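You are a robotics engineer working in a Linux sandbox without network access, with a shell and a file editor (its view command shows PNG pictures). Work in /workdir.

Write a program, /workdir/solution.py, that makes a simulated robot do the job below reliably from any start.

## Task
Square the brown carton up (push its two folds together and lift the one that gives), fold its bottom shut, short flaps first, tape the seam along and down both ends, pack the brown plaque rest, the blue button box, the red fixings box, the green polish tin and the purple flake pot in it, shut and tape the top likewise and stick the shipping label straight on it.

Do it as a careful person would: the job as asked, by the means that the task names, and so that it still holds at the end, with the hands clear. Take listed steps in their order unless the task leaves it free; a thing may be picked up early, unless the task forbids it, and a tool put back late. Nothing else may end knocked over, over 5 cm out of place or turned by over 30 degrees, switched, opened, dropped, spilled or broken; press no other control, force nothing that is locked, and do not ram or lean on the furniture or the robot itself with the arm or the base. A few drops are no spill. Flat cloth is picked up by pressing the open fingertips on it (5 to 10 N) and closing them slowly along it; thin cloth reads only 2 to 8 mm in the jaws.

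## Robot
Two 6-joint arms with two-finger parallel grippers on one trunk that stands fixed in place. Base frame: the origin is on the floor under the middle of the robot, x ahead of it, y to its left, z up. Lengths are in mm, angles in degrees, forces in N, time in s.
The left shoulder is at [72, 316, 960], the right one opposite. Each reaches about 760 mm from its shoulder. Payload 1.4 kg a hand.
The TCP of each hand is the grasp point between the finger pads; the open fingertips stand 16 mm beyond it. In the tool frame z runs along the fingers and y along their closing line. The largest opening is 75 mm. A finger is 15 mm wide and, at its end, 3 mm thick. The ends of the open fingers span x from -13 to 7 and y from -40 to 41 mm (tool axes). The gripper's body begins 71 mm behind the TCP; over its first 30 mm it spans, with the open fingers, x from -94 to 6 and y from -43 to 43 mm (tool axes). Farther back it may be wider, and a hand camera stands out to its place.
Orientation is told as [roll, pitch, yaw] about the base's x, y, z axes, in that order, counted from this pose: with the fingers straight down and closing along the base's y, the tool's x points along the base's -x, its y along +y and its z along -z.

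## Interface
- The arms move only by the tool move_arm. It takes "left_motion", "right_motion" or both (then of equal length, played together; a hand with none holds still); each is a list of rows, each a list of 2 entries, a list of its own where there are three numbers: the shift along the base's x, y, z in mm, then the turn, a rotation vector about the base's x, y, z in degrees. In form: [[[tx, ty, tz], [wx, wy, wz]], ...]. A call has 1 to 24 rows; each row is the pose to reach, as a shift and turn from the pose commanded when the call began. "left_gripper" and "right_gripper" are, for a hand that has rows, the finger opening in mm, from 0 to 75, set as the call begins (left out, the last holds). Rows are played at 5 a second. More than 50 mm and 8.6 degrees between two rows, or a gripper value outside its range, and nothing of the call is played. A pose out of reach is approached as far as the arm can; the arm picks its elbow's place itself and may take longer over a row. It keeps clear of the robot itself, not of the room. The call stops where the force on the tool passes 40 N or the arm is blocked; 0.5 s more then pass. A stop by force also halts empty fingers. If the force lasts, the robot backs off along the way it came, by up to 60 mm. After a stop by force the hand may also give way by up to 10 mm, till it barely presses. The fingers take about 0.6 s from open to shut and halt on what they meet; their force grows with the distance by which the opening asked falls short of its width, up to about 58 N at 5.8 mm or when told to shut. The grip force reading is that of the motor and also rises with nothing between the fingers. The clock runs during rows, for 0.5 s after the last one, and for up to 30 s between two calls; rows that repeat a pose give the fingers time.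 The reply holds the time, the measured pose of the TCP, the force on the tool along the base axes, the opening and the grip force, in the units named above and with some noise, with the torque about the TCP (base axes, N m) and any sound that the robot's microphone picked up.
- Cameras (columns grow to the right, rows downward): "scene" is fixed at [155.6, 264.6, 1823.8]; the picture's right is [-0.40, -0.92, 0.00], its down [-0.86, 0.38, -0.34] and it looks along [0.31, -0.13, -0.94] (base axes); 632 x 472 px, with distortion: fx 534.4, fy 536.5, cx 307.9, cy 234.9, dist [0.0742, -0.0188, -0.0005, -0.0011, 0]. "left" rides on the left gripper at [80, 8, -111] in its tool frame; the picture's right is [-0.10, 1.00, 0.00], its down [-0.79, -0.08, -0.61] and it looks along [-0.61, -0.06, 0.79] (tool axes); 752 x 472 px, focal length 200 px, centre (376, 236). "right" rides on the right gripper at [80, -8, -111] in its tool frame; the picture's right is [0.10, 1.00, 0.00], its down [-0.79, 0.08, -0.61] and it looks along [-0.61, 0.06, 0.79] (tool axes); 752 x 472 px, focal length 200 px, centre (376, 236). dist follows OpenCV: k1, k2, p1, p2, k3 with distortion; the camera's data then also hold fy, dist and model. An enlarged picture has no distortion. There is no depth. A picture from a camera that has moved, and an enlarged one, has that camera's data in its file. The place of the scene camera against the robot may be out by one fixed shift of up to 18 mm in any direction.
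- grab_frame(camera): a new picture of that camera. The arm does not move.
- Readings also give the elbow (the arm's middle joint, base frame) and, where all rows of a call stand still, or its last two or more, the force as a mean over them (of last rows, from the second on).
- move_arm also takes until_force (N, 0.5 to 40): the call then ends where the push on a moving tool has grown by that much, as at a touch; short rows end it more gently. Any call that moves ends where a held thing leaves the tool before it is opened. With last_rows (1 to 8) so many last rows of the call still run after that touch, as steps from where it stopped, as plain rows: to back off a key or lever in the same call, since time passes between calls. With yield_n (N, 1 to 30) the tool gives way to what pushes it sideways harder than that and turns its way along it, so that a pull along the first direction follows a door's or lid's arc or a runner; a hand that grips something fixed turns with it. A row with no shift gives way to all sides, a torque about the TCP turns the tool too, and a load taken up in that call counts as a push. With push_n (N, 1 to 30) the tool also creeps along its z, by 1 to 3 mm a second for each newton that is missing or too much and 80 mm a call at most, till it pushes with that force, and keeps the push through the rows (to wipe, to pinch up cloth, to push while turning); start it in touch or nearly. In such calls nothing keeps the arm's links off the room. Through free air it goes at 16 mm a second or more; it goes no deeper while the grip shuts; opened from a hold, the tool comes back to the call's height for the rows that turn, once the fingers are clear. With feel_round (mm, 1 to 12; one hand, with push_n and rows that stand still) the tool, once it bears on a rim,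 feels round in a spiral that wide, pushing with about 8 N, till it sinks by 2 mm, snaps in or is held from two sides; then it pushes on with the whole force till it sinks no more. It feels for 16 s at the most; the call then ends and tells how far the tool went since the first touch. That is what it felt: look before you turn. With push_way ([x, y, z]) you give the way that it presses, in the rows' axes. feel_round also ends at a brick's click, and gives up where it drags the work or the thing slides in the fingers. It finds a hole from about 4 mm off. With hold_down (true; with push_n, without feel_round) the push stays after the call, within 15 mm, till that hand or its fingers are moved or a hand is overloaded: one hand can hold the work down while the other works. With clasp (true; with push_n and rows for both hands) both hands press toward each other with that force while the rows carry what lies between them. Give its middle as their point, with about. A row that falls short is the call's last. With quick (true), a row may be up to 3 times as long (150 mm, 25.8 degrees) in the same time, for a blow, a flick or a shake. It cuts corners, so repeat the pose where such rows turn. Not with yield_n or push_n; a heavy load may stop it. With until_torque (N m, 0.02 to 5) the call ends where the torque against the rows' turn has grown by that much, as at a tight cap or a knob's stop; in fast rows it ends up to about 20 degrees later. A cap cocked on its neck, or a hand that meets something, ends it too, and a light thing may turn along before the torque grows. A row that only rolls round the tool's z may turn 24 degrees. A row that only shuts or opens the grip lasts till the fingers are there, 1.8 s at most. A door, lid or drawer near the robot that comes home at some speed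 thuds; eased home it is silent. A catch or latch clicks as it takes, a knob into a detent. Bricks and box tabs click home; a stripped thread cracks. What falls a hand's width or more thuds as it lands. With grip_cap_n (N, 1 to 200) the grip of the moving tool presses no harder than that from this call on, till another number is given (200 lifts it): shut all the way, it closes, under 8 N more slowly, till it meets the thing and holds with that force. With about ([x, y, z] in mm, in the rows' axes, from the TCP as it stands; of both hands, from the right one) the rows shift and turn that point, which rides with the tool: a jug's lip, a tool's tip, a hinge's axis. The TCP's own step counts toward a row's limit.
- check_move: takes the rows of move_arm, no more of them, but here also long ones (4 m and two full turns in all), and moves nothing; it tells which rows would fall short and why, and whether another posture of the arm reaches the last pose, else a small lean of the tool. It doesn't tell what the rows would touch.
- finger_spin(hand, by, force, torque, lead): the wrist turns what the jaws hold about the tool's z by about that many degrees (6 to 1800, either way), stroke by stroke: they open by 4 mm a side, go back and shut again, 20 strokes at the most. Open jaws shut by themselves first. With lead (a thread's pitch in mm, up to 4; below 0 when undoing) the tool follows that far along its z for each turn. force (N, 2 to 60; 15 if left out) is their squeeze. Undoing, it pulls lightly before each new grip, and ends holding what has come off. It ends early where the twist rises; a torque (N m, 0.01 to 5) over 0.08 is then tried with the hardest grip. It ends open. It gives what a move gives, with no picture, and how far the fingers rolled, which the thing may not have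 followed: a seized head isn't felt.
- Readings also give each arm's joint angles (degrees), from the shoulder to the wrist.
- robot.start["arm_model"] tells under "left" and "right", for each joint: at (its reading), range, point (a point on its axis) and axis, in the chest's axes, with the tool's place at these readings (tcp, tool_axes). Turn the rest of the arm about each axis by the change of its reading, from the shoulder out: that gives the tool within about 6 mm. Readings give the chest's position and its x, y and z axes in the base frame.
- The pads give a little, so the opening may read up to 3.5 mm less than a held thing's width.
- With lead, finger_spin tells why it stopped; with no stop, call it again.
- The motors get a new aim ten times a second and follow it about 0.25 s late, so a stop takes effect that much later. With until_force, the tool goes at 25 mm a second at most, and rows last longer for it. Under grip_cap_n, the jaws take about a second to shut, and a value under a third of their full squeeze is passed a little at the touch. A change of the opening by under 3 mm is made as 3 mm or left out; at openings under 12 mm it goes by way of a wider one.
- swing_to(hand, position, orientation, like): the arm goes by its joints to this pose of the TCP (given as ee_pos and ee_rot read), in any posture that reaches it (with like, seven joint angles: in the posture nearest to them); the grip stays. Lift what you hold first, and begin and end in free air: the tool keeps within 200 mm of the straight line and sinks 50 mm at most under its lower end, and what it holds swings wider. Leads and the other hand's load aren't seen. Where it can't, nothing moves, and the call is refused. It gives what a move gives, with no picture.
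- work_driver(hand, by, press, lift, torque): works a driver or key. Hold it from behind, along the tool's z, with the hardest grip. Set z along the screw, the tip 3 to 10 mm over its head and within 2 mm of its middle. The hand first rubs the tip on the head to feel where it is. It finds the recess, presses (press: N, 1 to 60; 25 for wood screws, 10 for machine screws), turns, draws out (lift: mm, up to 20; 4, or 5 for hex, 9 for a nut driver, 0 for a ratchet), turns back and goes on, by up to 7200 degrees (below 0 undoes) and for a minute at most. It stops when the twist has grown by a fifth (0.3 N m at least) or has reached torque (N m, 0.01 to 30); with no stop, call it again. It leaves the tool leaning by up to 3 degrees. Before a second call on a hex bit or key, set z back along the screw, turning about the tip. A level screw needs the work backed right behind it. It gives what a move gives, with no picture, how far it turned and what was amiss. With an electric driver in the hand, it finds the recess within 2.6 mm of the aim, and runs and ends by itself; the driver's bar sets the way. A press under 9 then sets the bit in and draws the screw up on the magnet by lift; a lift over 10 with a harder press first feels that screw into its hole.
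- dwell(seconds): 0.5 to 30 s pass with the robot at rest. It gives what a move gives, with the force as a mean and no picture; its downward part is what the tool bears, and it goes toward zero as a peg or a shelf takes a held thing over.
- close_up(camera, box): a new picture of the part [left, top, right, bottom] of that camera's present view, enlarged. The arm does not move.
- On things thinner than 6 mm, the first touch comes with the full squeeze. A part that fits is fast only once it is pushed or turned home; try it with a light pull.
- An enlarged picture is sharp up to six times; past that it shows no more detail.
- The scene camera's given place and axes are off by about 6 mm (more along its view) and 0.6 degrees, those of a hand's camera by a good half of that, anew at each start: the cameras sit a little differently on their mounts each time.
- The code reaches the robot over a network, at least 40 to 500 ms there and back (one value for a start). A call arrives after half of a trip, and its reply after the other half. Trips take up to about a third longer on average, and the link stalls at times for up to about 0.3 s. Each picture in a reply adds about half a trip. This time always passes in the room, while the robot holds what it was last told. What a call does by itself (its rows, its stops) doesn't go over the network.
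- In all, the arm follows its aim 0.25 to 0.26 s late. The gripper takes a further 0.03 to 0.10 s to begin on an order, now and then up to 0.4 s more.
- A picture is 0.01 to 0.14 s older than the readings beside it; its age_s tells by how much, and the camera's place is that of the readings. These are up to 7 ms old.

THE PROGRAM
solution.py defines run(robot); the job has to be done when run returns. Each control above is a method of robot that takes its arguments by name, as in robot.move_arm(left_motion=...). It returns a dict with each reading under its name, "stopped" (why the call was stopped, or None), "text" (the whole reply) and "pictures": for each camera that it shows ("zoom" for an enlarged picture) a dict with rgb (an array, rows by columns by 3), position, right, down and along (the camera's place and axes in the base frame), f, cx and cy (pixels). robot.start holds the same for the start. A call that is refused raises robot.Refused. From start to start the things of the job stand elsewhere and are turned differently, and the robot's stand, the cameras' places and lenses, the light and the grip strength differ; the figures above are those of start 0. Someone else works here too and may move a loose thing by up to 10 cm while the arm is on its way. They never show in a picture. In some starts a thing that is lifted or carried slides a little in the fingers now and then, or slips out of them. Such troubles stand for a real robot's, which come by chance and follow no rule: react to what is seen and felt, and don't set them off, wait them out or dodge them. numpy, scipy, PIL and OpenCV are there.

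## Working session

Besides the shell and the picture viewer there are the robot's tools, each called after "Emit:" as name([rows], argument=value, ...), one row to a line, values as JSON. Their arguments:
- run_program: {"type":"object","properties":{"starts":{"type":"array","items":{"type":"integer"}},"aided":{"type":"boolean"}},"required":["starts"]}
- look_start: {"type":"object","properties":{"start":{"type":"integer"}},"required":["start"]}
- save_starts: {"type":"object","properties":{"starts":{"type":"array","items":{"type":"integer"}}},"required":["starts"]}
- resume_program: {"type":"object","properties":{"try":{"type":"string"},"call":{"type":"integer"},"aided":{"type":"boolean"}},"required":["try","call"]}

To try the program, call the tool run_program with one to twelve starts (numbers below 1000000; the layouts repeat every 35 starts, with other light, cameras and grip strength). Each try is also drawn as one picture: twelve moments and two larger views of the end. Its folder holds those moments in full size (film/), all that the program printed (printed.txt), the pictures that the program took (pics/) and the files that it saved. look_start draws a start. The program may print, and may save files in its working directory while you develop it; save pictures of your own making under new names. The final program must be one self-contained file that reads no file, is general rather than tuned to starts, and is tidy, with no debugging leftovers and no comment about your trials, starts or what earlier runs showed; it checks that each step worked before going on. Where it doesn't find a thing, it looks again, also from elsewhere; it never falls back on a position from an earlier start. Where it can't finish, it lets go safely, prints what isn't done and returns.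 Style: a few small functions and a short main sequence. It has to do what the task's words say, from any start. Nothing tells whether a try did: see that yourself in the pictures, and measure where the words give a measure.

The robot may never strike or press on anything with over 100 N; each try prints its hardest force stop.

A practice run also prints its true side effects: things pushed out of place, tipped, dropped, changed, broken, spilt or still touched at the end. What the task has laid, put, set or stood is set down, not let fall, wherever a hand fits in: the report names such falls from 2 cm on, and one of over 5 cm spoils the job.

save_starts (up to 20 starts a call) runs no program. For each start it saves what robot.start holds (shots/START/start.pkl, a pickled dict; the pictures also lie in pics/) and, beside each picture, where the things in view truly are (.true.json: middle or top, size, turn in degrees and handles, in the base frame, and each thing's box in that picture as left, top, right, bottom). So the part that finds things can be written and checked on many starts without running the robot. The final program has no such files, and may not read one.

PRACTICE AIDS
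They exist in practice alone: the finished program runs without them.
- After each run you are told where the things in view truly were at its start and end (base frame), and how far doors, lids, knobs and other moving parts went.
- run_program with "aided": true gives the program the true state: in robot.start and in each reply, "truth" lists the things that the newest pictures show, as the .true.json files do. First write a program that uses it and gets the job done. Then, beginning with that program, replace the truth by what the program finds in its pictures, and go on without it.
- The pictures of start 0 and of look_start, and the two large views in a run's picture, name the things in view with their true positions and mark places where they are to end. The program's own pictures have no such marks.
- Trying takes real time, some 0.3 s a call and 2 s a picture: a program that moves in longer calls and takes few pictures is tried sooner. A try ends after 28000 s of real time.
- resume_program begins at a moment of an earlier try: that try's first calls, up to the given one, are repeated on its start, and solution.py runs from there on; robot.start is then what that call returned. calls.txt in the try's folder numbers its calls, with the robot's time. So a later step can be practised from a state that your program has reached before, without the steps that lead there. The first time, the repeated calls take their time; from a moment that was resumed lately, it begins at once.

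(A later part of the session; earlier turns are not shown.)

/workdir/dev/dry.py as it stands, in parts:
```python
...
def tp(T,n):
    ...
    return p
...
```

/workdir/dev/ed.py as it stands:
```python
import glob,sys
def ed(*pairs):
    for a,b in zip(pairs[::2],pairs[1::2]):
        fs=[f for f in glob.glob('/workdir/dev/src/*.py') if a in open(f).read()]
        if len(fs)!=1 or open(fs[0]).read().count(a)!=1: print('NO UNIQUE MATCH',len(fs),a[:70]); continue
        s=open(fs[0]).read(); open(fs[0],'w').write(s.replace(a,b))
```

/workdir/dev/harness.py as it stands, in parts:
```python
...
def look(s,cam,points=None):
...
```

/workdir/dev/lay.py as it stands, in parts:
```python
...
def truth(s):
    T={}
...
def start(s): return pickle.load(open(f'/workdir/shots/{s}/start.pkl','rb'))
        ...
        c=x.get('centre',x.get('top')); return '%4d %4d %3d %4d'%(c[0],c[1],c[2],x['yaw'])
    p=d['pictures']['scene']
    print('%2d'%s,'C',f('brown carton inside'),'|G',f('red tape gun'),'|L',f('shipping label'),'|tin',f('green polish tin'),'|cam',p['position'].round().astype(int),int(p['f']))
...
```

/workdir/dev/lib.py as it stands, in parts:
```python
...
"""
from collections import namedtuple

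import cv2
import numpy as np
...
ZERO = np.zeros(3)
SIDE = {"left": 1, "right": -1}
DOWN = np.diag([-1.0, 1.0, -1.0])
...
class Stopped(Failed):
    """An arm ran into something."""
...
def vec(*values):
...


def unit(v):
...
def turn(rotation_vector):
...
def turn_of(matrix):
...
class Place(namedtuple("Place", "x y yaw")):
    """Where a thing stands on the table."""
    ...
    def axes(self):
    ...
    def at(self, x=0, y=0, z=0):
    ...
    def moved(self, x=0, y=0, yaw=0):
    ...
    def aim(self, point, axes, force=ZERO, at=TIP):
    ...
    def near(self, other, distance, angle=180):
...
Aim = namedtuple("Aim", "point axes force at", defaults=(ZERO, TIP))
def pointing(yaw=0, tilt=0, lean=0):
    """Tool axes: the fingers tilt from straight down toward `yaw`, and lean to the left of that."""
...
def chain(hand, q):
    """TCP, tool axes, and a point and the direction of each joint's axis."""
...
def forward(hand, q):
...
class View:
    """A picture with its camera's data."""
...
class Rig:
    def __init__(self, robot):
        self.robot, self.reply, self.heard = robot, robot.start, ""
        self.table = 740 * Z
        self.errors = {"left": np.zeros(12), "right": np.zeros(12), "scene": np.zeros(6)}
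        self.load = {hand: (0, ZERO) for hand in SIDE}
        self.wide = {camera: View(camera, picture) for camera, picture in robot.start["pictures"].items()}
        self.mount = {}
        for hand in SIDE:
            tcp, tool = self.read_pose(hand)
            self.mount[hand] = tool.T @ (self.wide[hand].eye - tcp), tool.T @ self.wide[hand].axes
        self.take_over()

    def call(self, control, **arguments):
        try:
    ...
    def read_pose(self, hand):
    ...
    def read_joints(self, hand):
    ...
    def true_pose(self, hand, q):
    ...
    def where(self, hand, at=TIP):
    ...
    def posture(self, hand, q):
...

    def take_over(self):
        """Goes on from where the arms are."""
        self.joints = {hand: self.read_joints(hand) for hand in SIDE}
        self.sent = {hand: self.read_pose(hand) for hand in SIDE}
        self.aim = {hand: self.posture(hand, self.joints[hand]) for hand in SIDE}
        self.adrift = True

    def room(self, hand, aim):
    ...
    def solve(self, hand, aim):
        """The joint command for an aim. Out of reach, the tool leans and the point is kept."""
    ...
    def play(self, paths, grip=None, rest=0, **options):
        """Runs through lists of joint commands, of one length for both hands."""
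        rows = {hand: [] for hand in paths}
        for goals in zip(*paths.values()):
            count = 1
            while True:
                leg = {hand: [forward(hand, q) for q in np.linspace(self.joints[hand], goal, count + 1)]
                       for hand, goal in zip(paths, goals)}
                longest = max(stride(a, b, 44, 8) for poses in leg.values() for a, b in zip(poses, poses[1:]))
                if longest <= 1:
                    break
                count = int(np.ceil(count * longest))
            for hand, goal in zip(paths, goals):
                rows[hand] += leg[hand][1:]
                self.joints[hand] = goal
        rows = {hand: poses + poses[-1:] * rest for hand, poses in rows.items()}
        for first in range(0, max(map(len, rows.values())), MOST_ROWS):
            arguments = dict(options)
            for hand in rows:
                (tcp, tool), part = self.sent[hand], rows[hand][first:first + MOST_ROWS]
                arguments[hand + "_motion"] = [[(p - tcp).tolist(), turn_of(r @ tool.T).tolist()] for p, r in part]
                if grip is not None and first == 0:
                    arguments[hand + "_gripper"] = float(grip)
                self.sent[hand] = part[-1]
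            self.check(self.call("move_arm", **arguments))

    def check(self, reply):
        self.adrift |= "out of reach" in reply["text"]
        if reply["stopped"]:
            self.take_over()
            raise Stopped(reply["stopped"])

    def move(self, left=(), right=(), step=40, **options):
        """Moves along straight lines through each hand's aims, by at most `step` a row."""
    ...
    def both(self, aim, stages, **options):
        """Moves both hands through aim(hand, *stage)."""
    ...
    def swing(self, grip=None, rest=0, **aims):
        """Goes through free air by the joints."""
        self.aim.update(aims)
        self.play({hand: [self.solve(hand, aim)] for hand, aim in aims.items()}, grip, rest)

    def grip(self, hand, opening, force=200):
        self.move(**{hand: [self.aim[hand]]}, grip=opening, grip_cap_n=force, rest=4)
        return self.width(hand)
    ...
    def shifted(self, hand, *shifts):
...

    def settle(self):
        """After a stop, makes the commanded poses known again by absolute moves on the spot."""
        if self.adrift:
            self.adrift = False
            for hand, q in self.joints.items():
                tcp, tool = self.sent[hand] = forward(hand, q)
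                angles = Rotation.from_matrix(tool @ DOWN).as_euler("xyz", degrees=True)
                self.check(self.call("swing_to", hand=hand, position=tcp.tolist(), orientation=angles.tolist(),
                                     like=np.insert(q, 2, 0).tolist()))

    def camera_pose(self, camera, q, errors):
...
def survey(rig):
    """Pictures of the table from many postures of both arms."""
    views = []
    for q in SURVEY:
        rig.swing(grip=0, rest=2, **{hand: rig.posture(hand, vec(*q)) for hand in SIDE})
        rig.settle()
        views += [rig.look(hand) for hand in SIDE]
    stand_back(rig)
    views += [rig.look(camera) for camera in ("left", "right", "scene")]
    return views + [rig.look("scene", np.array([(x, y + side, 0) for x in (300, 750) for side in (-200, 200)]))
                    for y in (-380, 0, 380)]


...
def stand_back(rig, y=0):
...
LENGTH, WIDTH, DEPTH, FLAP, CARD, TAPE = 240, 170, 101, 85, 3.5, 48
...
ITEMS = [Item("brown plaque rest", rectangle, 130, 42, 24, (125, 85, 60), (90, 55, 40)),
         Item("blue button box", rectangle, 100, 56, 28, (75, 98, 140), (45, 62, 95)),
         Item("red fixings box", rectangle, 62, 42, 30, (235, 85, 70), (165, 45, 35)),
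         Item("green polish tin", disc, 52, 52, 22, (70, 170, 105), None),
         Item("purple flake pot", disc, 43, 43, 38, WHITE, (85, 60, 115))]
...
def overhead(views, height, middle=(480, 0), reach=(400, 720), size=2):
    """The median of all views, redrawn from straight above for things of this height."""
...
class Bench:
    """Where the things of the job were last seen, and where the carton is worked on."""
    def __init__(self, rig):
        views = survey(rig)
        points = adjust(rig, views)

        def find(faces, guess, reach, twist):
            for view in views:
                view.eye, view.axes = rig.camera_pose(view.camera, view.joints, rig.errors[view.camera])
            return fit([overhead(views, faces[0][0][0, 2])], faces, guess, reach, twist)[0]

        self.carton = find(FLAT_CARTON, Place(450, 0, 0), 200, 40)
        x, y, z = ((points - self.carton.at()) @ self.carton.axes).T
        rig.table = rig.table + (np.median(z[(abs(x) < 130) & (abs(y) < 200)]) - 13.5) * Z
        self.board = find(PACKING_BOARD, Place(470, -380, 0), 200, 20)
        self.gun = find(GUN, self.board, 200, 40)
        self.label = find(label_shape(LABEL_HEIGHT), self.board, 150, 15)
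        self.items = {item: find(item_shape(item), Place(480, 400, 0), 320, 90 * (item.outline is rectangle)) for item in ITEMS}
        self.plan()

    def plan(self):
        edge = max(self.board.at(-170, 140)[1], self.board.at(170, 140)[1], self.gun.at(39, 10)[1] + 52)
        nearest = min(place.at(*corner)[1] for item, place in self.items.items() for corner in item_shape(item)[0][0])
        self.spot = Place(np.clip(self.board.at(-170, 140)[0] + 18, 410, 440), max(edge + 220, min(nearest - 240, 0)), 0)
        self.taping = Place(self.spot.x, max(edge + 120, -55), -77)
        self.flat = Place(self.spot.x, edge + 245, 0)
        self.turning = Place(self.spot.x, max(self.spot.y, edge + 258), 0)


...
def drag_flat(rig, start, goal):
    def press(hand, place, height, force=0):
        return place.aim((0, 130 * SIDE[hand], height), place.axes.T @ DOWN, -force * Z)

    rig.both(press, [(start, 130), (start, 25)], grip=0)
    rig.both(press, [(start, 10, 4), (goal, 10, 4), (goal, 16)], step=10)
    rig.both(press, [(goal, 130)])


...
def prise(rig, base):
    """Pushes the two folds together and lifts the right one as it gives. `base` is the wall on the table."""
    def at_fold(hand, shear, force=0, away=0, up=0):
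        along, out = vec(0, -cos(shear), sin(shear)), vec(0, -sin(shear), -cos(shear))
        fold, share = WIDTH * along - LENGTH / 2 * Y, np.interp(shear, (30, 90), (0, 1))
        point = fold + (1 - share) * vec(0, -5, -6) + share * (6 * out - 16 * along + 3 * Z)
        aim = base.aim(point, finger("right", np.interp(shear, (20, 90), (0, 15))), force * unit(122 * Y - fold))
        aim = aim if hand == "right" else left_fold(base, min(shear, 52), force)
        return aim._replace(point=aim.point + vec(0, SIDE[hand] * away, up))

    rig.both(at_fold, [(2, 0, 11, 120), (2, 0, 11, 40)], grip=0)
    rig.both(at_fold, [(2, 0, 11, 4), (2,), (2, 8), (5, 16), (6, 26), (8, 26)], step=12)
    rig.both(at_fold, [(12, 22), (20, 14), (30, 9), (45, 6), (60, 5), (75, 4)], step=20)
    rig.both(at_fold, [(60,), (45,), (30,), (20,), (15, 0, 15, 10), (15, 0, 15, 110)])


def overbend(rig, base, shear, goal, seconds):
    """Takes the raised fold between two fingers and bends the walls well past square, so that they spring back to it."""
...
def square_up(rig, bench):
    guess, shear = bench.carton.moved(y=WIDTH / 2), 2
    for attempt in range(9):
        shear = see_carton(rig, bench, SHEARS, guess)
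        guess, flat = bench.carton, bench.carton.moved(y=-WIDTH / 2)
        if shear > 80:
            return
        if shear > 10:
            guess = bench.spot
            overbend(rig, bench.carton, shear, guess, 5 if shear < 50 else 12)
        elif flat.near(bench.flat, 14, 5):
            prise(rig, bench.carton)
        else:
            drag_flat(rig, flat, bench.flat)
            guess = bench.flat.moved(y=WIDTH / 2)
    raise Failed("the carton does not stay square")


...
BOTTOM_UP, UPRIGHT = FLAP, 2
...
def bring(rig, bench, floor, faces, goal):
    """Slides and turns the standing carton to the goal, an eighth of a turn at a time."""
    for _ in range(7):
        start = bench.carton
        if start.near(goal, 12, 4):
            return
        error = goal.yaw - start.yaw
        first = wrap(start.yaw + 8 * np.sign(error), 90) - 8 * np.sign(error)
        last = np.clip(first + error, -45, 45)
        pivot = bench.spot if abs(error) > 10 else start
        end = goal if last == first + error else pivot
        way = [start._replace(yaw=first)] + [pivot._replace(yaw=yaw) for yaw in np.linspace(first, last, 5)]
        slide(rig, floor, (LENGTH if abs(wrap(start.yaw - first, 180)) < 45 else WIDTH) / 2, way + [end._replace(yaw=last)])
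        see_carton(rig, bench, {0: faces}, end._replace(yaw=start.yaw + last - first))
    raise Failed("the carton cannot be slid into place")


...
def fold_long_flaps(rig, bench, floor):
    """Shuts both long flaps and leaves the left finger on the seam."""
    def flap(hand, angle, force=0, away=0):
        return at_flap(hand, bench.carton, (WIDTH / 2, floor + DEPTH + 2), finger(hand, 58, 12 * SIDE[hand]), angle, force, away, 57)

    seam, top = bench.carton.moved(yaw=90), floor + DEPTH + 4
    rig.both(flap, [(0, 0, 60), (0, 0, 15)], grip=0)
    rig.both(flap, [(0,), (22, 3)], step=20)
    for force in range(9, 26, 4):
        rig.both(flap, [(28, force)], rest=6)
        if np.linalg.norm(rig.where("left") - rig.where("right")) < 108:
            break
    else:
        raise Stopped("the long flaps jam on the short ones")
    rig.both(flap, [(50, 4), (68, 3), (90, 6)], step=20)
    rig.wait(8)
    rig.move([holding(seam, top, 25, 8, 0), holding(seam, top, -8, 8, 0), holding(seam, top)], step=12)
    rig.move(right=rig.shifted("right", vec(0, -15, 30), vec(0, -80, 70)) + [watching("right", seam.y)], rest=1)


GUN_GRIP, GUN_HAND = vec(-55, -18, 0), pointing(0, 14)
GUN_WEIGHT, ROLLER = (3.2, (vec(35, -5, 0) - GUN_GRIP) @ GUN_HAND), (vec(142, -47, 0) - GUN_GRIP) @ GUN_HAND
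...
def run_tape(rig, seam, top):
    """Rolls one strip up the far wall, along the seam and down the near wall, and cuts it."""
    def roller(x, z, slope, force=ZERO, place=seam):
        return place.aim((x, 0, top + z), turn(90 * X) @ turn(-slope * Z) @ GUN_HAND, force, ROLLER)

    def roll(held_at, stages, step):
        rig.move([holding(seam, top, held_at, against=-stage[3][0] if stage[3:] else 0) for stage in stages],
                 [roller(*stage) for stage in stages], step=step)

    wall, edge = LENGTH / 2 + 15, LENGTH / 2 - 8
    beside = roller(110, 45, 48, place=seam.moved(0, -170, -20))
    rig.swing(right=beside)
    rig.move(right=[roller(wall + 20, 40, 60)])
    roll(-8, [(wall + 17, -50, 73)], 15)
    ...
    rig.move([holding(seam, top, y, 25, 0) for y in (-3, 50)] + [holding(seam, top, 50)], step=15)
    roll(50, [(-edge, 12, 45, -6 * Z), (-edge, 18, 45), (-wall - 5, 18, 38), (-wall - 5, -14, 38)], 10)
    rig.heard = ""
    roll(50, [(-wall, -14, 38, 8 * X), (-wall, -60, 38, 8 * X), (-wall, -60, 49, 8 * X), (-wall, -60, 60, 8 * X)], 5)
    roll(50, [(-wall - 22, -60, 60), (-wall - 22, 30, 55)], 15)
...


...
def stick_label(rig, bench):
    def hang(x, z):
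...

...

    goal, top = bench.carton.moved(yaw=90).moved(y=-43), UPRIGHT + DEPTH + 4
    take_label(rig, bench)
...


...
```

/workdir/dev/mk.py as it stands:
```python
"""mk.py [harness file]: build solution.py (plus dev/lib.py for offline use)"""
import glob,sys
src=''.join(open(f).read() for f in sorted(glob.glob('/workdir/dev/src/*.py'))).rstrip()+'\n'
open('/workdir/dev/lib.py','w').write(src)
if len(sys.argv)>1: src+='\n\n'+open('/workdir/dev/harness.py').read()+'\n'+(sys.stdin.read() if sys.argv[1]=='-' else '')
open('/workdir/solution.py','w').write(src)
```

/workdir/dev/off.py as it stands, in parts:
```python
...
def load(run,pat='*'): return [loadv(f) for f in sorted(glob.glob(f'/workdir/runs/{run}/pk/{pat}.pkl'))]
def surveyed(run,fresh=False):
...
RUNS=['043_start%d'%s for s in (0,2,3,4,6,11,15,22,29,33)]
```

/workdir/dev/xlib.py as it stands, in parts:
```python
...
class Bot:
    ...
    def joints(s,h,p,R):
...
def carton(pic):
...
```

```bash
cd /workdir/dev; cat off.py lay.py; cat > g1.py <<'E'
from off import *
import lay
tiles=[]
for n in range(35):
    v=View('scene',lay.start(n)['pictures']['scene']); v.eye=v.eye-740*Z
    o=overhead([v],0,(600,0),(420,560),4); im=o.rgb.copy()
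    for x in (300,600,700): r=int((1020-x)/4); im[r,::3]=(0,0,255)
    im[::3,140]=(0,0,255)
    cv2.putText(im,str(n),(3,14),0,.5,(255,0,0),1); tiles.append(im)
cv2.imwrite('../view/m1.png',np.vstack([np.hstack(tiles[i:i+7]) for i in range(0,35,7)])[...,::-1])
E
python g1.py
```

```text
import sys,os,glob,pickle,time,types; sys.path.insert(0,'/workdir/dev')
import lib
from lib import *
from PIL import Image
from montage import montage
np.set_printoptions(precision=1,suppress=True,linewidth=170)
def loadv(f):
    v=View.__new__(View); v.__dict__=pickle.load(open(f,'rb')); v.rgb=cv2.imdecode(v.rgb,1); return v
def load(run,pat='*'): return [loadv(f) for f in sorted(glob.glob(f'/workdir/runs/{run}/pk/{pat}.pkl'))]
def surveyed(run,fresh=False):
    d=f'/workdir/runs/{run}/'; rig=Rig(types.SimpleNamespace(start=pickle.load(open(d+'start.pkl','rb')))); V=load(run)[:26]
    if fresh or not os.path.exists(d+'ba.pkl'): P=adjust(rig,V); pickle.dump((rig.errors,P),open(d+'ba.pkl','wb'))
    rig.errors,P=pickle.load(open(d+'ba.pkl','rb'))
    for v in V: v.eye,v.axes=rig.camera_pose(v.camera,v.joints,rig.errors[v.camera])
    T={}
    for v in V: T.update(v.truth)
    return rig,V,P,T
def show(ims,cols,width=None,labels=None,name='m1'): montage([Image.fromarray(np.uint8(np.clip(i,0,255))).convert('RGB') for i in ims],f'/workdir/view/{name}.png',cols,width,labels or ['']*len(ims))
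RUNS=['043_start%d'%s for s in (0,2,3,4,6,11,15,22,29,33)]
import json,pickle,numpy as np
def truth(s):
    T={}
    for c in ('scene','left','right'):
        for x in json.load(open(f'/workdir/shots/{s}/pics/000_{c}.true.json'))['things']: T.setdefault(x['name'],x)
    return T
def start(s): return pickle.load(open(f'/workdir/shots/{s}/start.pkl','rb'))
if __name__=='__main__':
  names=set()
  for s in range(35):
    T=truth(s); d=start(s); names|=set(T)
    def f(n):
        x=T.get(n)
        if not x: return '      -        '
        c=x.get('centre',x.get('top')); return '%4d %4d %3d %4d'%(c[0],c[1],c[2],x['yaw'])
    p=d['pictures']['scene']
    print('%2d'%s,'C',f('brown carton inside'),'|G',f('red tape gun'),'|L',f('shipping label'),'|tin',f('green polish tin'),'|cam',p['position'].round().astype(int),int(p['f']))
  print(names)
```

View /workdir/view/m1.png

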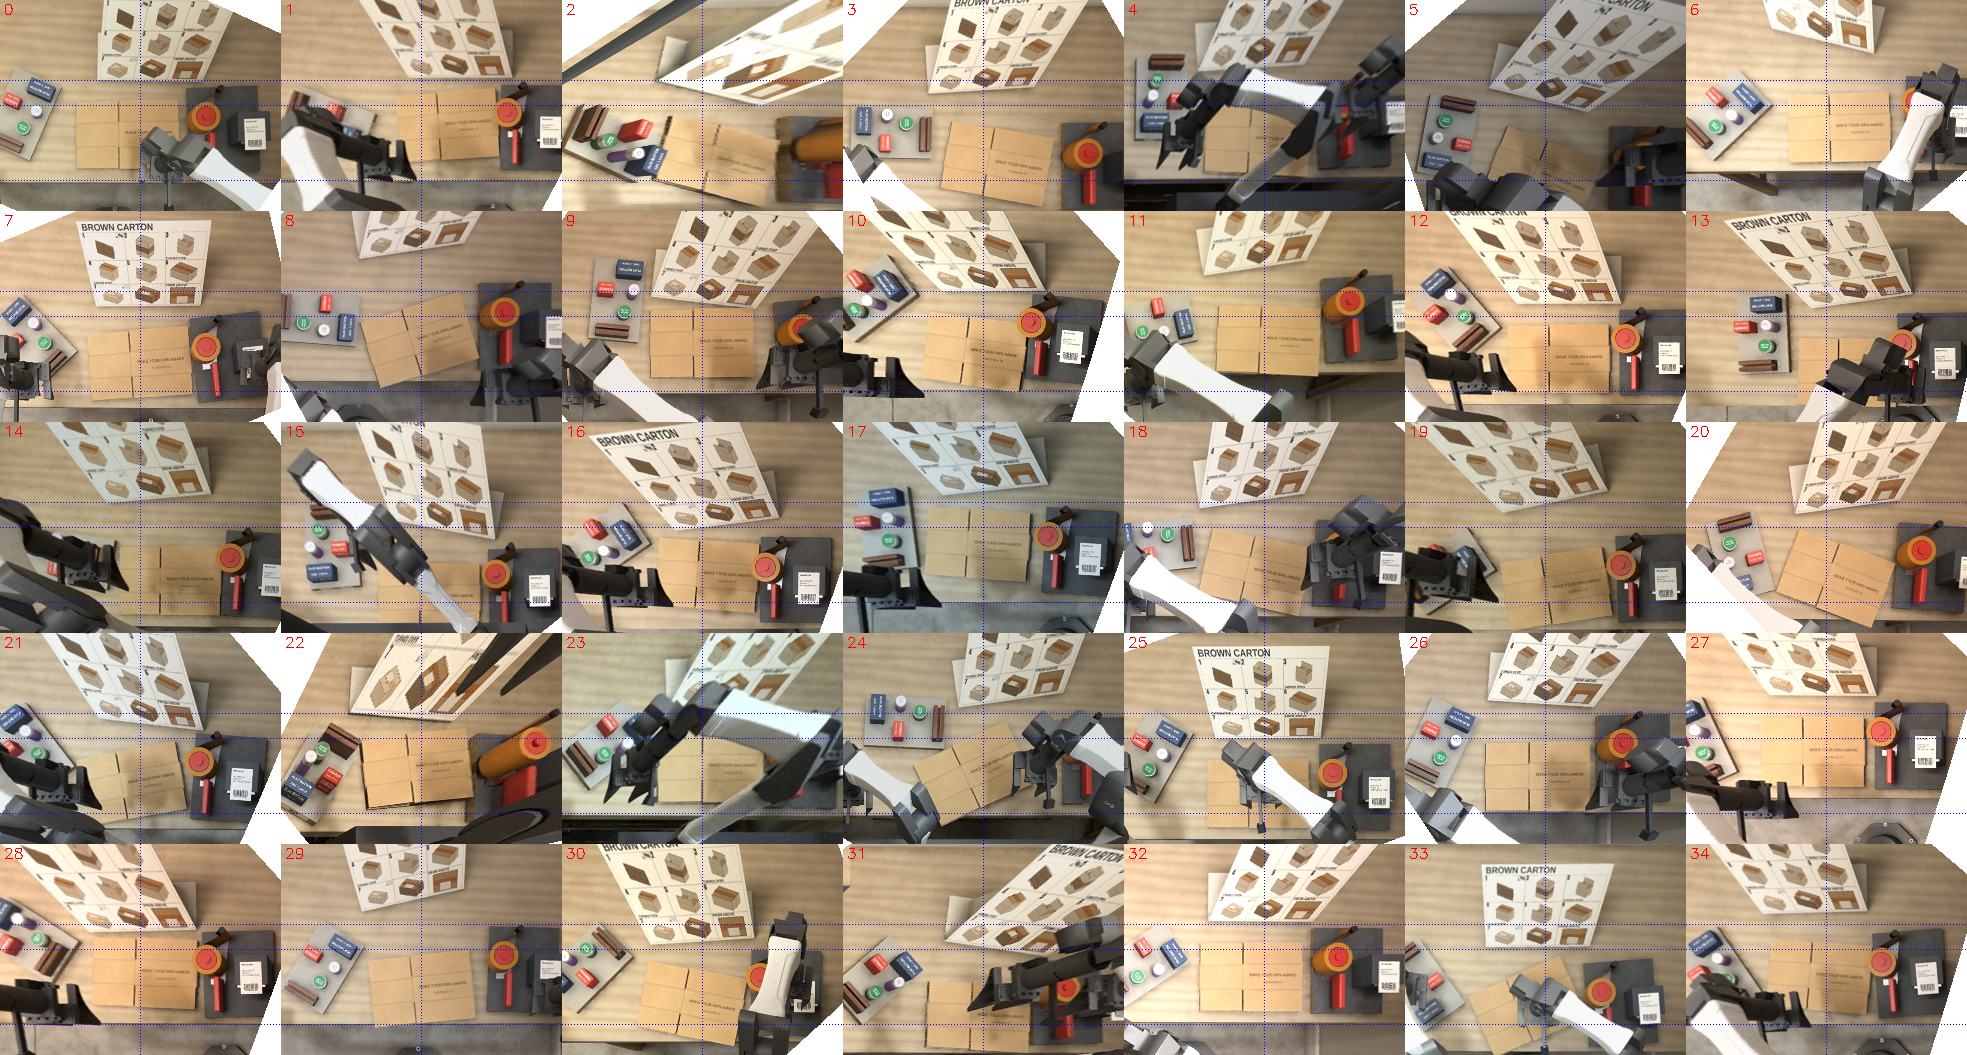

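View /workdir/runs/056_start29/pics/370_zoom.png

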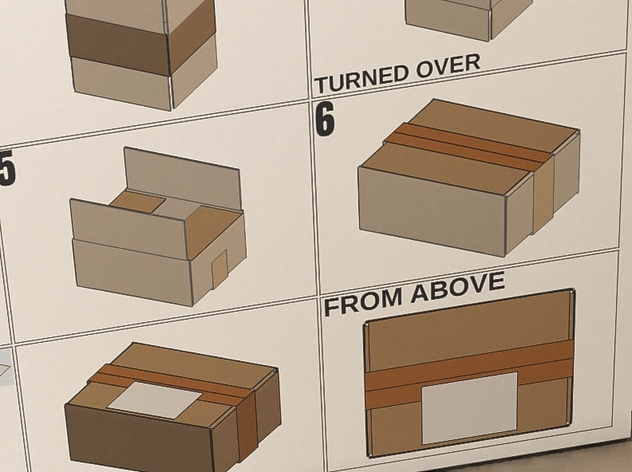

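```bash
cd /workdir/dev; cat > g2.py <<'E'
from off import *
d,b,items,reply=pickle.load(open('/workdir/runs/053_start29/state_290.pkl','rb')); rig=Rig.__new__(Rig); rig.__dict__=d
print(rig.errors['right'][:6])
def seg(p,a,b): t=np.clip((p-a)@(b-a)/((b-a)@(b-a)),0,1); return np.linalg.norm(p-a-t*(b-a))
def guard(q):
    p,R,O,A=chain('right',q); c=p+R@vec(87,-8,-124); return seg(c,O[1],O[2]),c
if __name__=='__main__':
  top=UPRIGHT+DEPTH+4; wall=135
  for y,yaw,x,bad in ((-110,5,430,'4'),(-110,5,450,'4'),(-110,5,470,''),(-110,13,470,'1234'),(-110,20,470,'2345'),(-55,5,410,''),(-55,13,410,'4'),(-55,13,430,''),(-55,20,450,'34'),(-55,20,470,'')):
    seam=Place(x,y,yaw)
    def roller(x,z,slope,force=ZERO): return seam.aim((x,0,top+z),turn(90*X)@turn(-slope*Z)@GUN_HAND,force,ROLLER)
    Q=[rig.solve('right',a) for a in (roller(-wall,18,38),roller(-wall,-14,38,8*X),roller(-wall,-37,38,8*X),roller(-wall,-60,38,8*X),roller(-wall,-60,60,8*X),roller(-wall-22,-60,60))]
    print(y,yaw,x,*['%s%d%s'%('X' if str(i+1) in bad else ' ',guard(q)[0],guard(q)[1].astype(int)-(60,-300,960)) for i,q in enumerate(Q)])
E
python g2.py
```

```text
[ 1.6 -0.   0.1 -1.1 -0.5  1.2]
-110 5 430  85[ 12  59 109]  66[15 61 64]  56[19 55 39] X53[22 51 15]  113[102  64  93]  105[ 85  64 104]
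-110 5 450  90[ 32  59 109]  72[35 60 64]  66[37 60 40] X60[40 55 15]  123[122  63  93]  114[105  63 104]
-110 5 470  96[ 52  58 109]  81[56 60 64]  74[57 59 40]  72[59 59 16]  134[142  62  94]  125[125  63 104]
-110 13 470 X47[ 68  20 114] X42[75 11 59] X45[76 11 36] X50[77 11 12]  101[160  24  89]  86[144  23 106]
-110 20 470  51[ 72  15 121] X45[81  1 65] X47[ 87 -10  39] X56[ 93 -20  14] X99[169  13  93]  84[154  10 110]
-55 5 410  163[ 11 121 129]  142[ 29 120 100]  105[40 96 68]  71[42 71 26]  150[ 90 123  99]  147[ 81 117 108]
-55 13 410  94[ 14  66 109]  75[17 68 65]  63[23 62 40] X57[26 59 15]  122[102  83  94]  114[ 86  80 103]
-55 13 430  94[ 34  65 109]  78[37 67 64]  72[39 67 40]  67[42 66 16]  130[122  82  94]  121[105  80 104]
-55 20 450  51[ 74  29 113]  50[80 26 59] X52[81 26 36] X57[81 26 12]  108[162  49  90]  93[147  47 106]
-55 20 470  61[ 94  29 113]  63[100  25  60]  66[100  25  36]  71[101  25  13]  117[182  48  90]  102[167  46 106]
```

```bash
cd /workdir/dev; cat > g3.py <<'E'
from g2 import *
import lay
from dry import tp
rig.errors['right'][:6]=0
ys=[]
for n in range(35):
    T=lay.truth(n); b=Bench.__new__(Bench); b.label=tp(T,'shipping label'); b.board=b.label.moved(45,72); b.gun=b.label.moved(43,157); b.items={i:tp(T,i.name) for i in ITEMS}; b.plan(); ys.append((int(b.flat.y-245+120),n,int(b.board.x)))
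print(sorted(ys))
wall=135
for top in (107,190):
 for x in (425,465):
  for y in (-55,-25,5):
    out=''
    for yaw in (6,10,14,18,22,26):
        seam=Place(x,y,yaw)
        def roller(x,z,slope,force=ZERO): return seam.aim((x,0,top+z),turn(90*X)@turn(-slope*Z)@GUN_HAND,force,ROLLER)
        A=(roller(wall+17,-50,73),roller(wall+20,40,60),roller(-112,12,45),roller(-wall,18,41),roller(-wall,-14,41),roller(-wall,-55,41),roller(-wall-22,-55,60))
        Q=[rig.solve('right',a) for a in A]; L=[np.linalg.norm(turn_of(rig.true_pose('right',q)[1]@a.axes.T)) for q,a in zip(Q,A)]
        out+=' |%2d: g%3d lean %2d/%2d J4 %3d J5 %2d'%(yaw,min(guard(q)[0] for q in Q),max(L[:2]),max(L[2:]),Q[5][3],Q[5][4])
    print(top,x,'%3d'%y,out)
E
python g3.py
```

```text
[ 1.6 -0.   0.1 -1.1 -0.5  1.2]
[(-194, 14, 402), (-193, 6, 541), (-189, 1, 507), (-183, 2, 351), (-183, 19, 397), (-178, 12, 452), (-177, 24, 509), (-173, 3, 356), (-158, 5, 348), (-154, 13, 449), (-150, 9, 495), (-143, 29, 510), (-140, 15, 337), (-137, 20, 454), (-131, 28, 491), (-128, 17, 497), (-116, 11, 607), (-99, 16, 390), (-98, 8, 562), (-98, 23, 492), (-87, 31, 400), (-82, 21, 444), (-78, 25, 402), (-78, 27, 552), (-78, 32, 502), (-72, 4, 498), (-72, 22, 444), (-72, 30, 439), (-66, 7, 451), (-65, 0, 507), (-64, 18, 450), (-62, 34, 498), (-61, 26, 506), (-44, 10, 496), (-40, 33, 393)]
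107 425 -55  | 6: g 98 lean  0/ 8 J4 -25 J5 15 |10: g 77 lean  0/ 3 J4 -17 J5 10 |14: g 66 lean  1/ 0 J4   5 J5  9 |18: g 46 lean  4/ 0 J4  54 J5 11 |22: g 35 lean  7/ 2 J4  73 J5 17 |26: g 35 lean 10/ 7 J4  82 J5 23
107 425 -25  | 6: g145 lean  0/ 9 J4 -42 J5 29 |10: g111 lean  0/ 6 J4 -38 J5 18 |14: g 89 lean  1/ 2 J4 -32 J5 13 |18: g 76 lean  3/ 0 J4   0 J5  9 |22: g 58 lean  6/ 0 J4  52 J5 10 |26: g 47 lean  9/ 2 J4  73 J5 16
107 425   5  | 6: g162 lean  2/12 J4 -56 J5 38 |10: g142 lean  0/ 6 J4 -55 J5 29 |14: g116 lean  0/ 3 J4 -53 J5 20 |18: g 97 lean  3/ 0 J4 -48 J5 15 |22: g 88 lean  6/ 0 J4   0 J5  9 |26: g 72 lean  9/ 0 J4  51 J5 10
107 465 -55  | 6: g111 lean  0/ 3 J4 -50 J5 19 |10: g 94 lean  3/ 0 J4 -41 J5 13 |14: g 84 lean  6/ 0 J4  13 J5  8 |18: g 67 lean  9/ 0 J4  58 J5 11 |22: g 59 lean 12/ 2 J4  77 J5 16 |26: g 61 lean 14/ 7 J4  83 J5 21
107 465 -25  | 6: g133 lean  0/ 4 J4 -66 J5 28 |10: g113 lean  3/ 0 J4 -64 J5 20 |14: g104 lean  5/ 0 J4 -37 J5 13 |18: g 95 lean  8/ 0 J4  14 J5  8 |22: g 79 lean 11/ 0 J4  59 J5 11 |26: g 70 lean 14/ 3 J4  78 J5 16
107 465   5  | 6: g151 lean  3/ 9 J4 -75 J5 36 |10: g132 lean  3/ 3 J4 -76 J5 28 |14: g121 lean  5/ 0 J4 -62 J5 19 |18: g115 lean  8/ 0 J4 -32 J5 12 |22: g107 lean 11/ 0 J4  19 J5  8 |26: g 89 lean 13/ 0 J4  61 J5 11
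190 425 -55  | 6: g158 lean  0/ 1 J4 -12 J5 26 |10: g133 lean  1/ 0 J4   0 J5 15 |14: g101 lean  4/ 0 J4  38 J5  9 |18: g 59 lean  7/ 2 J4  79 J5 11 |22: g 59 lean  9/ 7 J4  83 J5 15 |26: g 63 lean 12/12 J4  83 J5 18
190 425 -25  | 6: g173 lean  0/ 7 J4 -22 J5 34 |10: g155 lean  0/ 1 J4 -21 J5 25 |14: g136 lean  3/ 0 J4  -5 J5 15 |18: g110 lean  6/ 0 J4  32 J5  9 |22: g 71 lean  8/ 1 J4  75 J5 10 |26: g 66 lean 11/ 6 J4  83 J5 14
190 425   5  | 6: g190 lean  2/12 J4 -27 J5 41 |10: g175 lean  0/ 6 J4 -27 J5 33 |14: g157 lean  3/ 0 J4 -25 J5 24 |18: g140 lean  5/ 0 J4  -8 J5 15 |22: g118 lean  8/ 0 J4  29 J5  9 |26: g 82 lean 11/ 1 J4  74 J5 10
190 465 -55  | 6: g153 lean  3/ 0 J4 -22 J5 22 |10: g136 lean  6/ 0 J4  -2 J5 13 |14: g109 lean  8/ 0 J4  40 J5  8 |18: g 75 lean 11/ 2 J4  80 J5 11 |22: g 75 lean 14/ 7 J4  83 J5 14 |26: g 78 lean 16/11 J4  83 J5 17
190 465 -25  | 6: g173 lean  3/ 4 J4 -31 J5 30 |10: g156 lean  5/ 0 J4 -24 J5 21 |14: g141 lean  8/ 0 J4  -3 J5 13 |18: g117 lean 10/ 0 J4  40 J5  8 |22: g 84 lean 13/ 2 J4  79 J5 11 |26: g 83 lean 15/ 6 J4  83 J5 14
190 465   5  | 6: g193 lean  6/ 9 J4 -33 J5 36 |10: g175 lean  7/ 3 J4 -35 J5 28 |14: g160 lean  9/ 0 J4 -24 J5 19 |18: g147 lean 11/ 0 J4  -1 J5 12 |22: g123 lean 13/ 0 J4  42 J5  8 |26: g 92 lean 16/ 2 J4  81 J5 11
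```

```bash
cd /workdir/dev; cat > g4.py <<'E'
from off import *
for r in RUNS:
    rig,V,P,T=surveyed(r); x,y,z=P.T; k=(z>40)&(x>540)&(abs(y+30)<110)
    print(r,k.sum(),np.percentile((x-.53*z)[k],(5,20,50,80)), np.percentile(x[k],(0,2,5,10)), np.polyfit(z[k],x[k],1))
E
python g4.py; grep -n -B8 -A3 'EXC' ../runs/044_start33/log.txt | cut -c1-200 | tail -20
```

```text
043_start0 268 [708.9 710.8 716.  720.6] [730.2 735.  738.4 744.9] [  0.6 705.8]
043_start2 294 [624.4 639.6 652.2 670.8] [650.3 655.4 661.8 679.5] [  0.6 639.3]
043_start3 294 [651.5 656.4 661.7 665.2] [673.2 677.6 681.  690.5] [  0.6 651.2]
043_start4 153 [734.9 737.9 742.8 745.9] [756.3 760.1 768.9 775.5] [  0.6 734.4]
043_start6 169 [851.5 862.7 881.5 898.7] [877.9 887.5 890.1 898.6] [  0.7 856.6]
043_start11 148 [820.9 827.7 835.  845.6] [842.4 843.8 853.6 870.1] [  0.6 831.7]
043_start15 334 [586.7 593.6 605.5 618.5] [606.6 612.3 624.7 633.6] [  0.6 596.7]
043_start22 155 [683.3 685.7 692.6 698.9] [703.9 712.3 715.4 721.8] [  0.6 679.5]
043_start29 164 [789.3 798.8 812.1 828.4] [809.3 815.3 823.  843.1] [  0.6 805.8]
043_start33 303 [630.8 633.4 638.2 643.3] [652.6 654.5 656.4 665.3] [  0.6 627.9]
```

```bash
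cd /workdir/dev; grep -n -B8 -A3 -i 'stop' ../runs/044_start33/log.txt | cut -c1-200 | tail -20; python - <<'E'
from ed import ed
ed("from collections import namedtuple\n","from collections import namedtuple\nfrom contextlib import contextmanager\n",
"""        self.take_over()

    def call""","""        self.joints, self.sent, self.aim, self.adrift = {}, {}, {}, set()
        self.take_over(SIDE)

    def call""",
'''    def take_over(self):
        """Goes on from where the arms are."""
        self.joints = {hand: self.read_joints(hand) for hand in SIDE}
        self.sent = {hand: self.read_pose(hand) for hand in SIDE}
        self.aim = {hand: self.posture(hand, self.joints[hand]) for hand in SIDE}
        self.adrift = True
''','''    def take_over(self, hands):
        """Goes on from where the arms are."""
        for hand in hands:
            self.joints[hand], self.sent[hand] = self.read_joints(hand), self.read_pose(hand)
            self.aim[hand] = self.posture(hand, self.joints[hand])
            self.adrift.add(hand)
''',
'''            self.check(self.call("move_arm", **arguments))

    def check(self, reply):
        self.adrift |= "out of reach" in reply["text"]
        if reply["stopped"]:
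            self.take_over()
            raise Stopped(reply["stopped"])
''','''            self.check(rows, self.call("move_arm", **arguments))

    def check(self, hands, reply):
        if reply["stopped"] or "out of reach" in reply["text"]:
            self.take_over(hands)
            raise Stopped(reply["stopped"] or "a pose is out of reach")
''',
'''for hand, aim in aims.items()}, grip, rest)
''','''for hand, aim in aims.items()}, grip, rest)
        for hand in sorted(self.adrift.intersection(aims)):
            self.settle(hand)
''',
'''    def settle(self):
        """After a stop, makes the commanded poses known again by absolute moves on the spot."""
        if self.adrift:
            self.adrift = False
            for hand, q in self.joints.items():
                tcp, tool = self.sent[hand] = forward(hand, q)
                angles = Rotation.from_matrix(tool @ DOWN).as_euler("xyz", degrees=True)
                self.check(self.call("swing_to", hand=hand, position=tcp.tolist(), orientation=angles.tolist(),
                                     like=np.insert(q, 2, 0).tolist()))
''','''    def settle(self, hand):
        """After a stop, makes the commanded pose known again by an absolute move on the spot."""
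        self.adrift.remove(hand)
        tcp, tool = self.sent[hand] = forward(hand, self.joints[hand])
        angles = Rotation.from_matrix(tool @ DOWN).as_euler("xyz", degrees=True)
        self.check([hand], self.call("swing_to", hand=hand, position=tcp.tolist(), orientation=angles.tolist(),
                                     like=np.insert(self.joints[hand], 2, 0).tolist()))

    @contextmanager
    def backing_off(self):
        """Where an arm is stopped, both hands draw back, so that the step can be tried again."""
        try:
            yield
        except Stopped as stop:
            print(f"Backing off: {stop}")
            self.draw_back()

    def draw_back(self):
        for hand in SIDE:
            back = -50 * self.aim[hand].axes[:, 2]
            self.move(**{hand: self.shifted(hand, back, back + max(200 - self.aim[hand].point[2], 0) * Z)})
''',
"""        rig.settle()
        views +=""","""        views +=""",
"""for hand in SIDE})
    rig.settle()
""","""for hand in SIDE})
""",
"""        self.plan()

    def plan(self):
""","""        x, y, z = points.T
        self.plan(np.percentile(np.r_[x[(x > 540) & (abs(y + 30) < 110) & (z > 40)], 900], 5))

    def plan(self, free_to):
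""",
"Place(self.spot.x, max(edge + 120, -55), -77)","Place(np.clip(free_to - 190, 425, 445), max(edge + 120, -45), -81)",
"""    rig.both(press, [(start, 10, 4), (goal, 10, 4), (goal, 16)], step=10)
""","""    beyond = Place(*(goal.at() + 8 * unit(goal.at() - start.at()))[:2], goal.yaw)
    rig.both(press, [(start, 10, 4), (beyond, 10, 4), (goal, 16)], step=10)
""",
"""        if shear > 10:
            guess = bench.spot
            overbend(rig, bench.carton, shear, guess, 5 if shear < 50 else 12)
        elif flat.near(bench.flat, 14, 5):
            prise(rig, bench.carton)
        else:
            drag_flat(rig, flat, bench.flat)
            guess = bench.flat.moved(y=WIDTH / 2)
""","""        with rig.backing_off():
            if shear > 10:
                guess = bench.spot
                overbend(rig, bench.carton, shear, guess, 5 if shear < 50 else 12)
            elif flat.near(bench.flat, 14, 5):
                prise(rig, bench.carton)
            else:
                guess = bench.flat.moved(y=WIDTH / 2)
                drag_flat(rig, flat, bench.flat)
""",
"""    guess, shear = bench.carton.moved(y=WIDTH / 2), 2
    for attempt in range(9):""","""    guess = bench.carton.moved(y=WIDTH / 2)
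    for _ in range(10):""",
"""(2,), (2, 8), (5, 16), (6, 26), (8, 26)], step=12)
    rig.both(at_fold, [(12, 22),""","""(2,), (2, 8), (5, 15)], step=12)
    low = rig.where("right")[2]
    for force in (18, 21, 24, 26):
        rig.both(at_fold, [(6, force), (9, force)], step=5, rest=2)
        if rig.where("right")[2] > 20:
            break
    rig.both(at_fold, [(12, 20),""",
"start.near(goal, 12, 4)","start.near(goal, 12, 3.5)",
"(-wall - 5, 18, 38), (-wall - 5, -14, 38)]","(-wall - 5, 18, 40), (-wall - 5, -14, 40)]",
"[(-wall, -14, 38, 8 * X), (-wall, -60, 38, 8 * X),","[(-wall, -14, 40, 8 * X), (-wall, -60, 40, 8 * X),",
") < 108:",") < 113:",
"moved(y=-43)","moved(y=-40)")
E
grep -n 'prise\|:7[0-9][0-9] ' ../runs/044_start{6,29,33}/log.txt | cut -c1-190 | head -30; sed -n 45,56p ../runs/044_start33/calls.txt | cut -c1-200
```

```text
14-    . 41 t78 stand_back:505 l [320 351 288] e[ 0  2 -2] F[-2 -2 -2] w0 r [ 317 -230  290] e[-3  1  0] F[2 0 2] w0
15-SEE 44 t78 carton 2 [343.5 145.3  23.6] off [-0.6 -0.6  0.3] s1.25 cpu14 yaw -66 tilt 0 bb0 lt0 rb0
16-    . 45 t97 drag_flat:733 l [319 188  29] e[-6  2  4] F[0 0 1] w0 r [425 -54  30] e[-5 -2  5] F[1 0 2] w0
17-    . 46 t100 drag_flat:734 l [405 213  14] e[-5 -1 -2] F[ 1 -1 -1] w0 r [403 -49  14] e[-7 -3 -2] F[ 1  0 -2] w0
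18-    . 47 t101 drag_flat:735 l [417 210 126] e[ 7 -3 -4] F[ 0  0 -1] w0 r [415 -42 126] e[ 5  4 -4] F[ 0  0 -1] w0
19-    . 48 t104 stand_back:505 l [321 351 289] e[ 1  2 -1] F[3 1 1] w0 r [ 318 -233  289] e[-2 -1 -1] F[2 0 2] w0
20-SEE 51 t104 carton 2 [398.7 165.5   3.1] off [-11.3  -3.4   3.1] s1.14 cpu14 yaw -87 tilt 0 fb0 lb0 rb0
21-    . 52 t122 prise:753 l [387 298  45] e[-5  0  4] F[0 1 1] w0 r [ 409 -141   44] e[-6 -1  4] F[0 0 0] w0
22:  NOTE 53 ['stopped in row 8 (left hand): the force on the tool passed its limit at 40 N (the readings are from after the stop); the commanded pose is now the measured one']
23-    . 53 t124 prise:754 l [387 284   3] e[-5 -3  2] F[3 7 8] w0 r [ 411 -126   21] e[-3  1  3] F[ 1 -3  0] w0
../runs/044_start6/log.txt:16:    . 45 t97 drag_flat:733 l [519  64  27] e[-1  0  2] F[0 1 0] w0 r [ 524 -193   26] e[0 3 1] F[ 0 -1  1] w0
../runs/044_start6/log.txt:17:    . 46 t101 drag_flat:734 l [412  62  12] e[ 2  1 -4] F[ 0  1 -2] w0 r [ 414 -200   14] e[ 4 -1 -2] F[ 4  0 -1] w0
../runs/044_start6/log.txt:18:    . 47 t103 drag_flat:735 l [415  59 126] e[ 5 -1 -4] F[ 0 -1 -1] w0 r [ 416 -200  128] e[ 6  0 -2] F[ 0  0 -1] w0
../runs/044_start6/log.txt:21:    . 52 t124 drag_flat:733 l [432  59  31] e[-4  1  6] F[0 0 0] w0 r [ 419 -202   27] e[-4  0  2] F[0 0 2] w0
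../runs/044_start6/log.txt:22:    . 53 t126 drag_flat:734 l [413  61  13] e[ 3  1 -3] F[ 1 -1 -1] w0 r [ 413 -202   13] e[ 3 -3 -3] F[ 2  0 -1] w0
../runs/044_start6/log.txt:23:    . 54 t127 drag_flat:735 l [417  60 124] e[ 7  0 -6] F[1 0 0] w0 r [ 419 -201  124] e[ 9 -1 -6] F[ 0  0 -1] w0
../runs/044_start6/log.txt:26:    . 59 t150 drag_flat:733 l [429  58  28] e[-2  4  3] F[-1  0  1] w0 r [ 411 -205   28] e[-5  0  3] F[ 0 -1  2] w0
../runs/044_start6/log.txt:27:    . 60 t152 drag_flat:734 l [412  63  13] e[ 2  2 -3] F[ 4 -1 -1] w0 r [ 411 -203   14] e[ 1 -3 -2] F[-1 -2  0] w0
../runs/044_start6/log.txt:28:    . 61 t153 drag_flat:735 l [416  58 126] e[ 6 -2 -4] F[ 1  0 -2] w0 r [ 415 -198  124] e[ 5  1 -6] F[ 0  0 -2] w0
../runs/044_start6/log.txt:31:    . 66 t174 prise:753 l [424 144  43] e[-6  1  2] F[0 0 1] w0 r [ 410 -295   45] e[-3  1  5] F[0 0 1] w0
../runs/044_start6/log.txt:32:    . 67 t177 prise:754 l [423 118   4] e[ -7 -14   3] F[ 5 27  3] w0 r [ 415 -273   17] e[ 1 10 -1] F[  1 -27  -1] w0
../runs/044_start6/log.txt:33:    . 68 t180 prise:755 l [429 130   4] e[-1 -1 -4] F[ 2  3 -4] w0 r [ 419 -161  149] e[ 0 -4 -3] F[-3 -4  1] w0
../runs/044_start6/log.txt:34:    . 69 t183 prise:756 l [434 148 106] e[ 4  1 -5] F[ 0  0 -1] w0 r [ 419 -293  144] e[ 5  1 -4] F[ 1  0 -1] w0
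../runs/044_start6/log.txt:37:    . 74 t204 overbend:767 r [ 321 -315  289] e[ 1 -3 -1] F[1 0 2] w40
../runs/044_start6/log.txt:38:    . 75 t207 overbend:768 l [433 136   4] e[-1  2  3] F[-2  1  0] w0 r [ 406 -231   60] e[-6 -4  1] F[0 0 2] w40
../runs/044_start6/log.txt:39:    . 76 t211 overbend:771 l [409 117  24] e[-1  4 -6] F[0 1 0] w0 r [406 -45 169] e[-4 14  2] F[ 2  1 12] w41
../runs/044_start6/log.txt:40:    . 77 t213 overbend:773 l [418 280 157] e[ 8 -3 -3] F[-2 -1  0] w0 r [407 -36 158] e[-3 10 -3] F[-3  1  8] w40
../runs/044_start6/log.txt:41:    . 78 t214 overbend:774 r [404   6 124] e[-6  3 -4] F[ 2 -4 22] w40
../runs/044_start6/log.txt:43:    . 80 t224 overbend:776 r [ 413 -200  218] e[ 3 -1 -3] F[ 0  0 -1] w40
../runs/044_start29/log.txt:16:    . 45 t96 drag_flat:733 l [405 140  25] e[-5  2  0] F[0 0 2] w0 r [ 440 -119   30] e[-3  1  5] F[0 0 1] w0
../runs/044_start29/log.txt:17:    . 46 t98 drag_flat:734 l [409 131  12] e[-1  4 -4] F[ 0  0 -1] w0 r [ 415 -129   14] e[ 5  4 -2] F[2 0 0] w0
../runs/044_start29/log.txt:18:    . 47 t100 drag_flat:735 l [418 128 127] e[ 8  0 -3] F[ 1  0 -1] w0 r [ 414 -129  129] e[ 4  4 -1] F[ 1  0 -1] w0
../runs/044_start29/log.txt:21:    . 52 t121 drag_flat:733 l [418 131  26] e[-2 -2  1] F[0 1 2] w0 r [ 425 -129   25] e[-5 -3  0] F[-3 -1  1] w0
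../runs/044_start29/log.txt:22:    . 53 t123 drag_flat:734 l [410 128  12] e[ 0  1 -4] F[ 0  0 -2] w0 r [ 414 -132   14] e[ 4  1 -2] F[ 4  2 -1] w0
../runs/044_start29/log.txt:23:    . 54 t124 drag_flat:735 l [416 125 126] e[ 6 -3 -4] F[ 1  0 -1] w0 r [ 413 -130  127] e[ 3  2 -3] F[ 0  0 -1] w0
../runs/044_start29/log.txt:26:    . 59 t147 prise:753 l [418 221  42] e[-3  2  1] F[-1  0  1] w0 r [ 422 -218   45] e[-2  1  5] F[0 0 2] w0
../runs/044_start29/log.txt:27:    . 60 t149 prise:754 l [413 194   2] e[ -8 -14   1] F[ 4 28  8] w0 r [ 421 -198   18] e[-4  9  0] F[  1 -28   1] w0
../runs/044_start29/log.txt:28:    . 61 t153 prise:755 l [418 206   4] e[-3 -1 -4] F[ 3  4 -3] w0 r [423 -80 151] e[ 0  0 -2] F[-3 -3  1] w0
../runs/044_start29/log.txt:29:    . 62 t156 prise:756 l [424 226 106] e[ 3  2 -5] F[ 1  0 -1] w0 r [ 430 -214  145] e[ 6  3 -3] F[ 0  0 -1] w0
../runs/044_start29/log.txt:32:    . 67 t176 overbend:767 r [ 322 -291  290] e[ 2 -1  0] F[2 0 0] w40
45 96.6 s move_arm
46 99.7 s move_arm
47 101.1 s move_arm
48 103.8 s move_arm
49 104.0 s close_up
50 104.3 s close_up
51 104.6 s close_up
52 121.9 s move_arm
53 124.5 s move_arm
```

```bash
cd /workdir/dev; python - <<'E'
from ed import ed
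ed("""(2,), (2, 8), (5, 15)], step=12)
    low = rig.where("right")[2]
    for force in (18, 21, 24, 26):
        rig.both(at_fold, [(6, force), (9, force)], step=5, rest=2)
        if rig.where("right")[2] > 20:
            break
    rig.both(at_fold, [(12, 20),""","""*np.linspace((2, 0), (6, 24), 10), (8, 25)], step=12)
    rig.both(at_fold, [(12, 22),""")
E
sed -i 's/b.plan()/b.plan(700)/' dry.py
cat >> harness.py <<'E'

def inspect(rig,bench,floor):
    seam=bench.carton.moved(yaw=90); top=floor+105
    def box(x): return vec(*[seam.at(x,y,z) for y in(-95,95) for z in(top-110,top+10)])
    print('  TABS near',rig.look('left',box(-123)).n,end=' ')
    rig.swing(left=Aim(seam.at(150,110,top+60),pointing(-110,10,20)),rest=2); print('far',rig.look('left',box(123)).n)
    rig.swing(left=Aim(seam.at(-130,90,top+60),pointing(-40,20)),rest=2); print('  TABS near',rig.look('left',box(-123)).n); stand_back(rig,bench.spot.y)
_sat=shut_and_tape
def shut_and_tape(rig,bench,floor): _sat(rig,bench,floor); inspect(rig,bench,floor)
E
python mk.py - </dev/null
```

```text
(no output)
```

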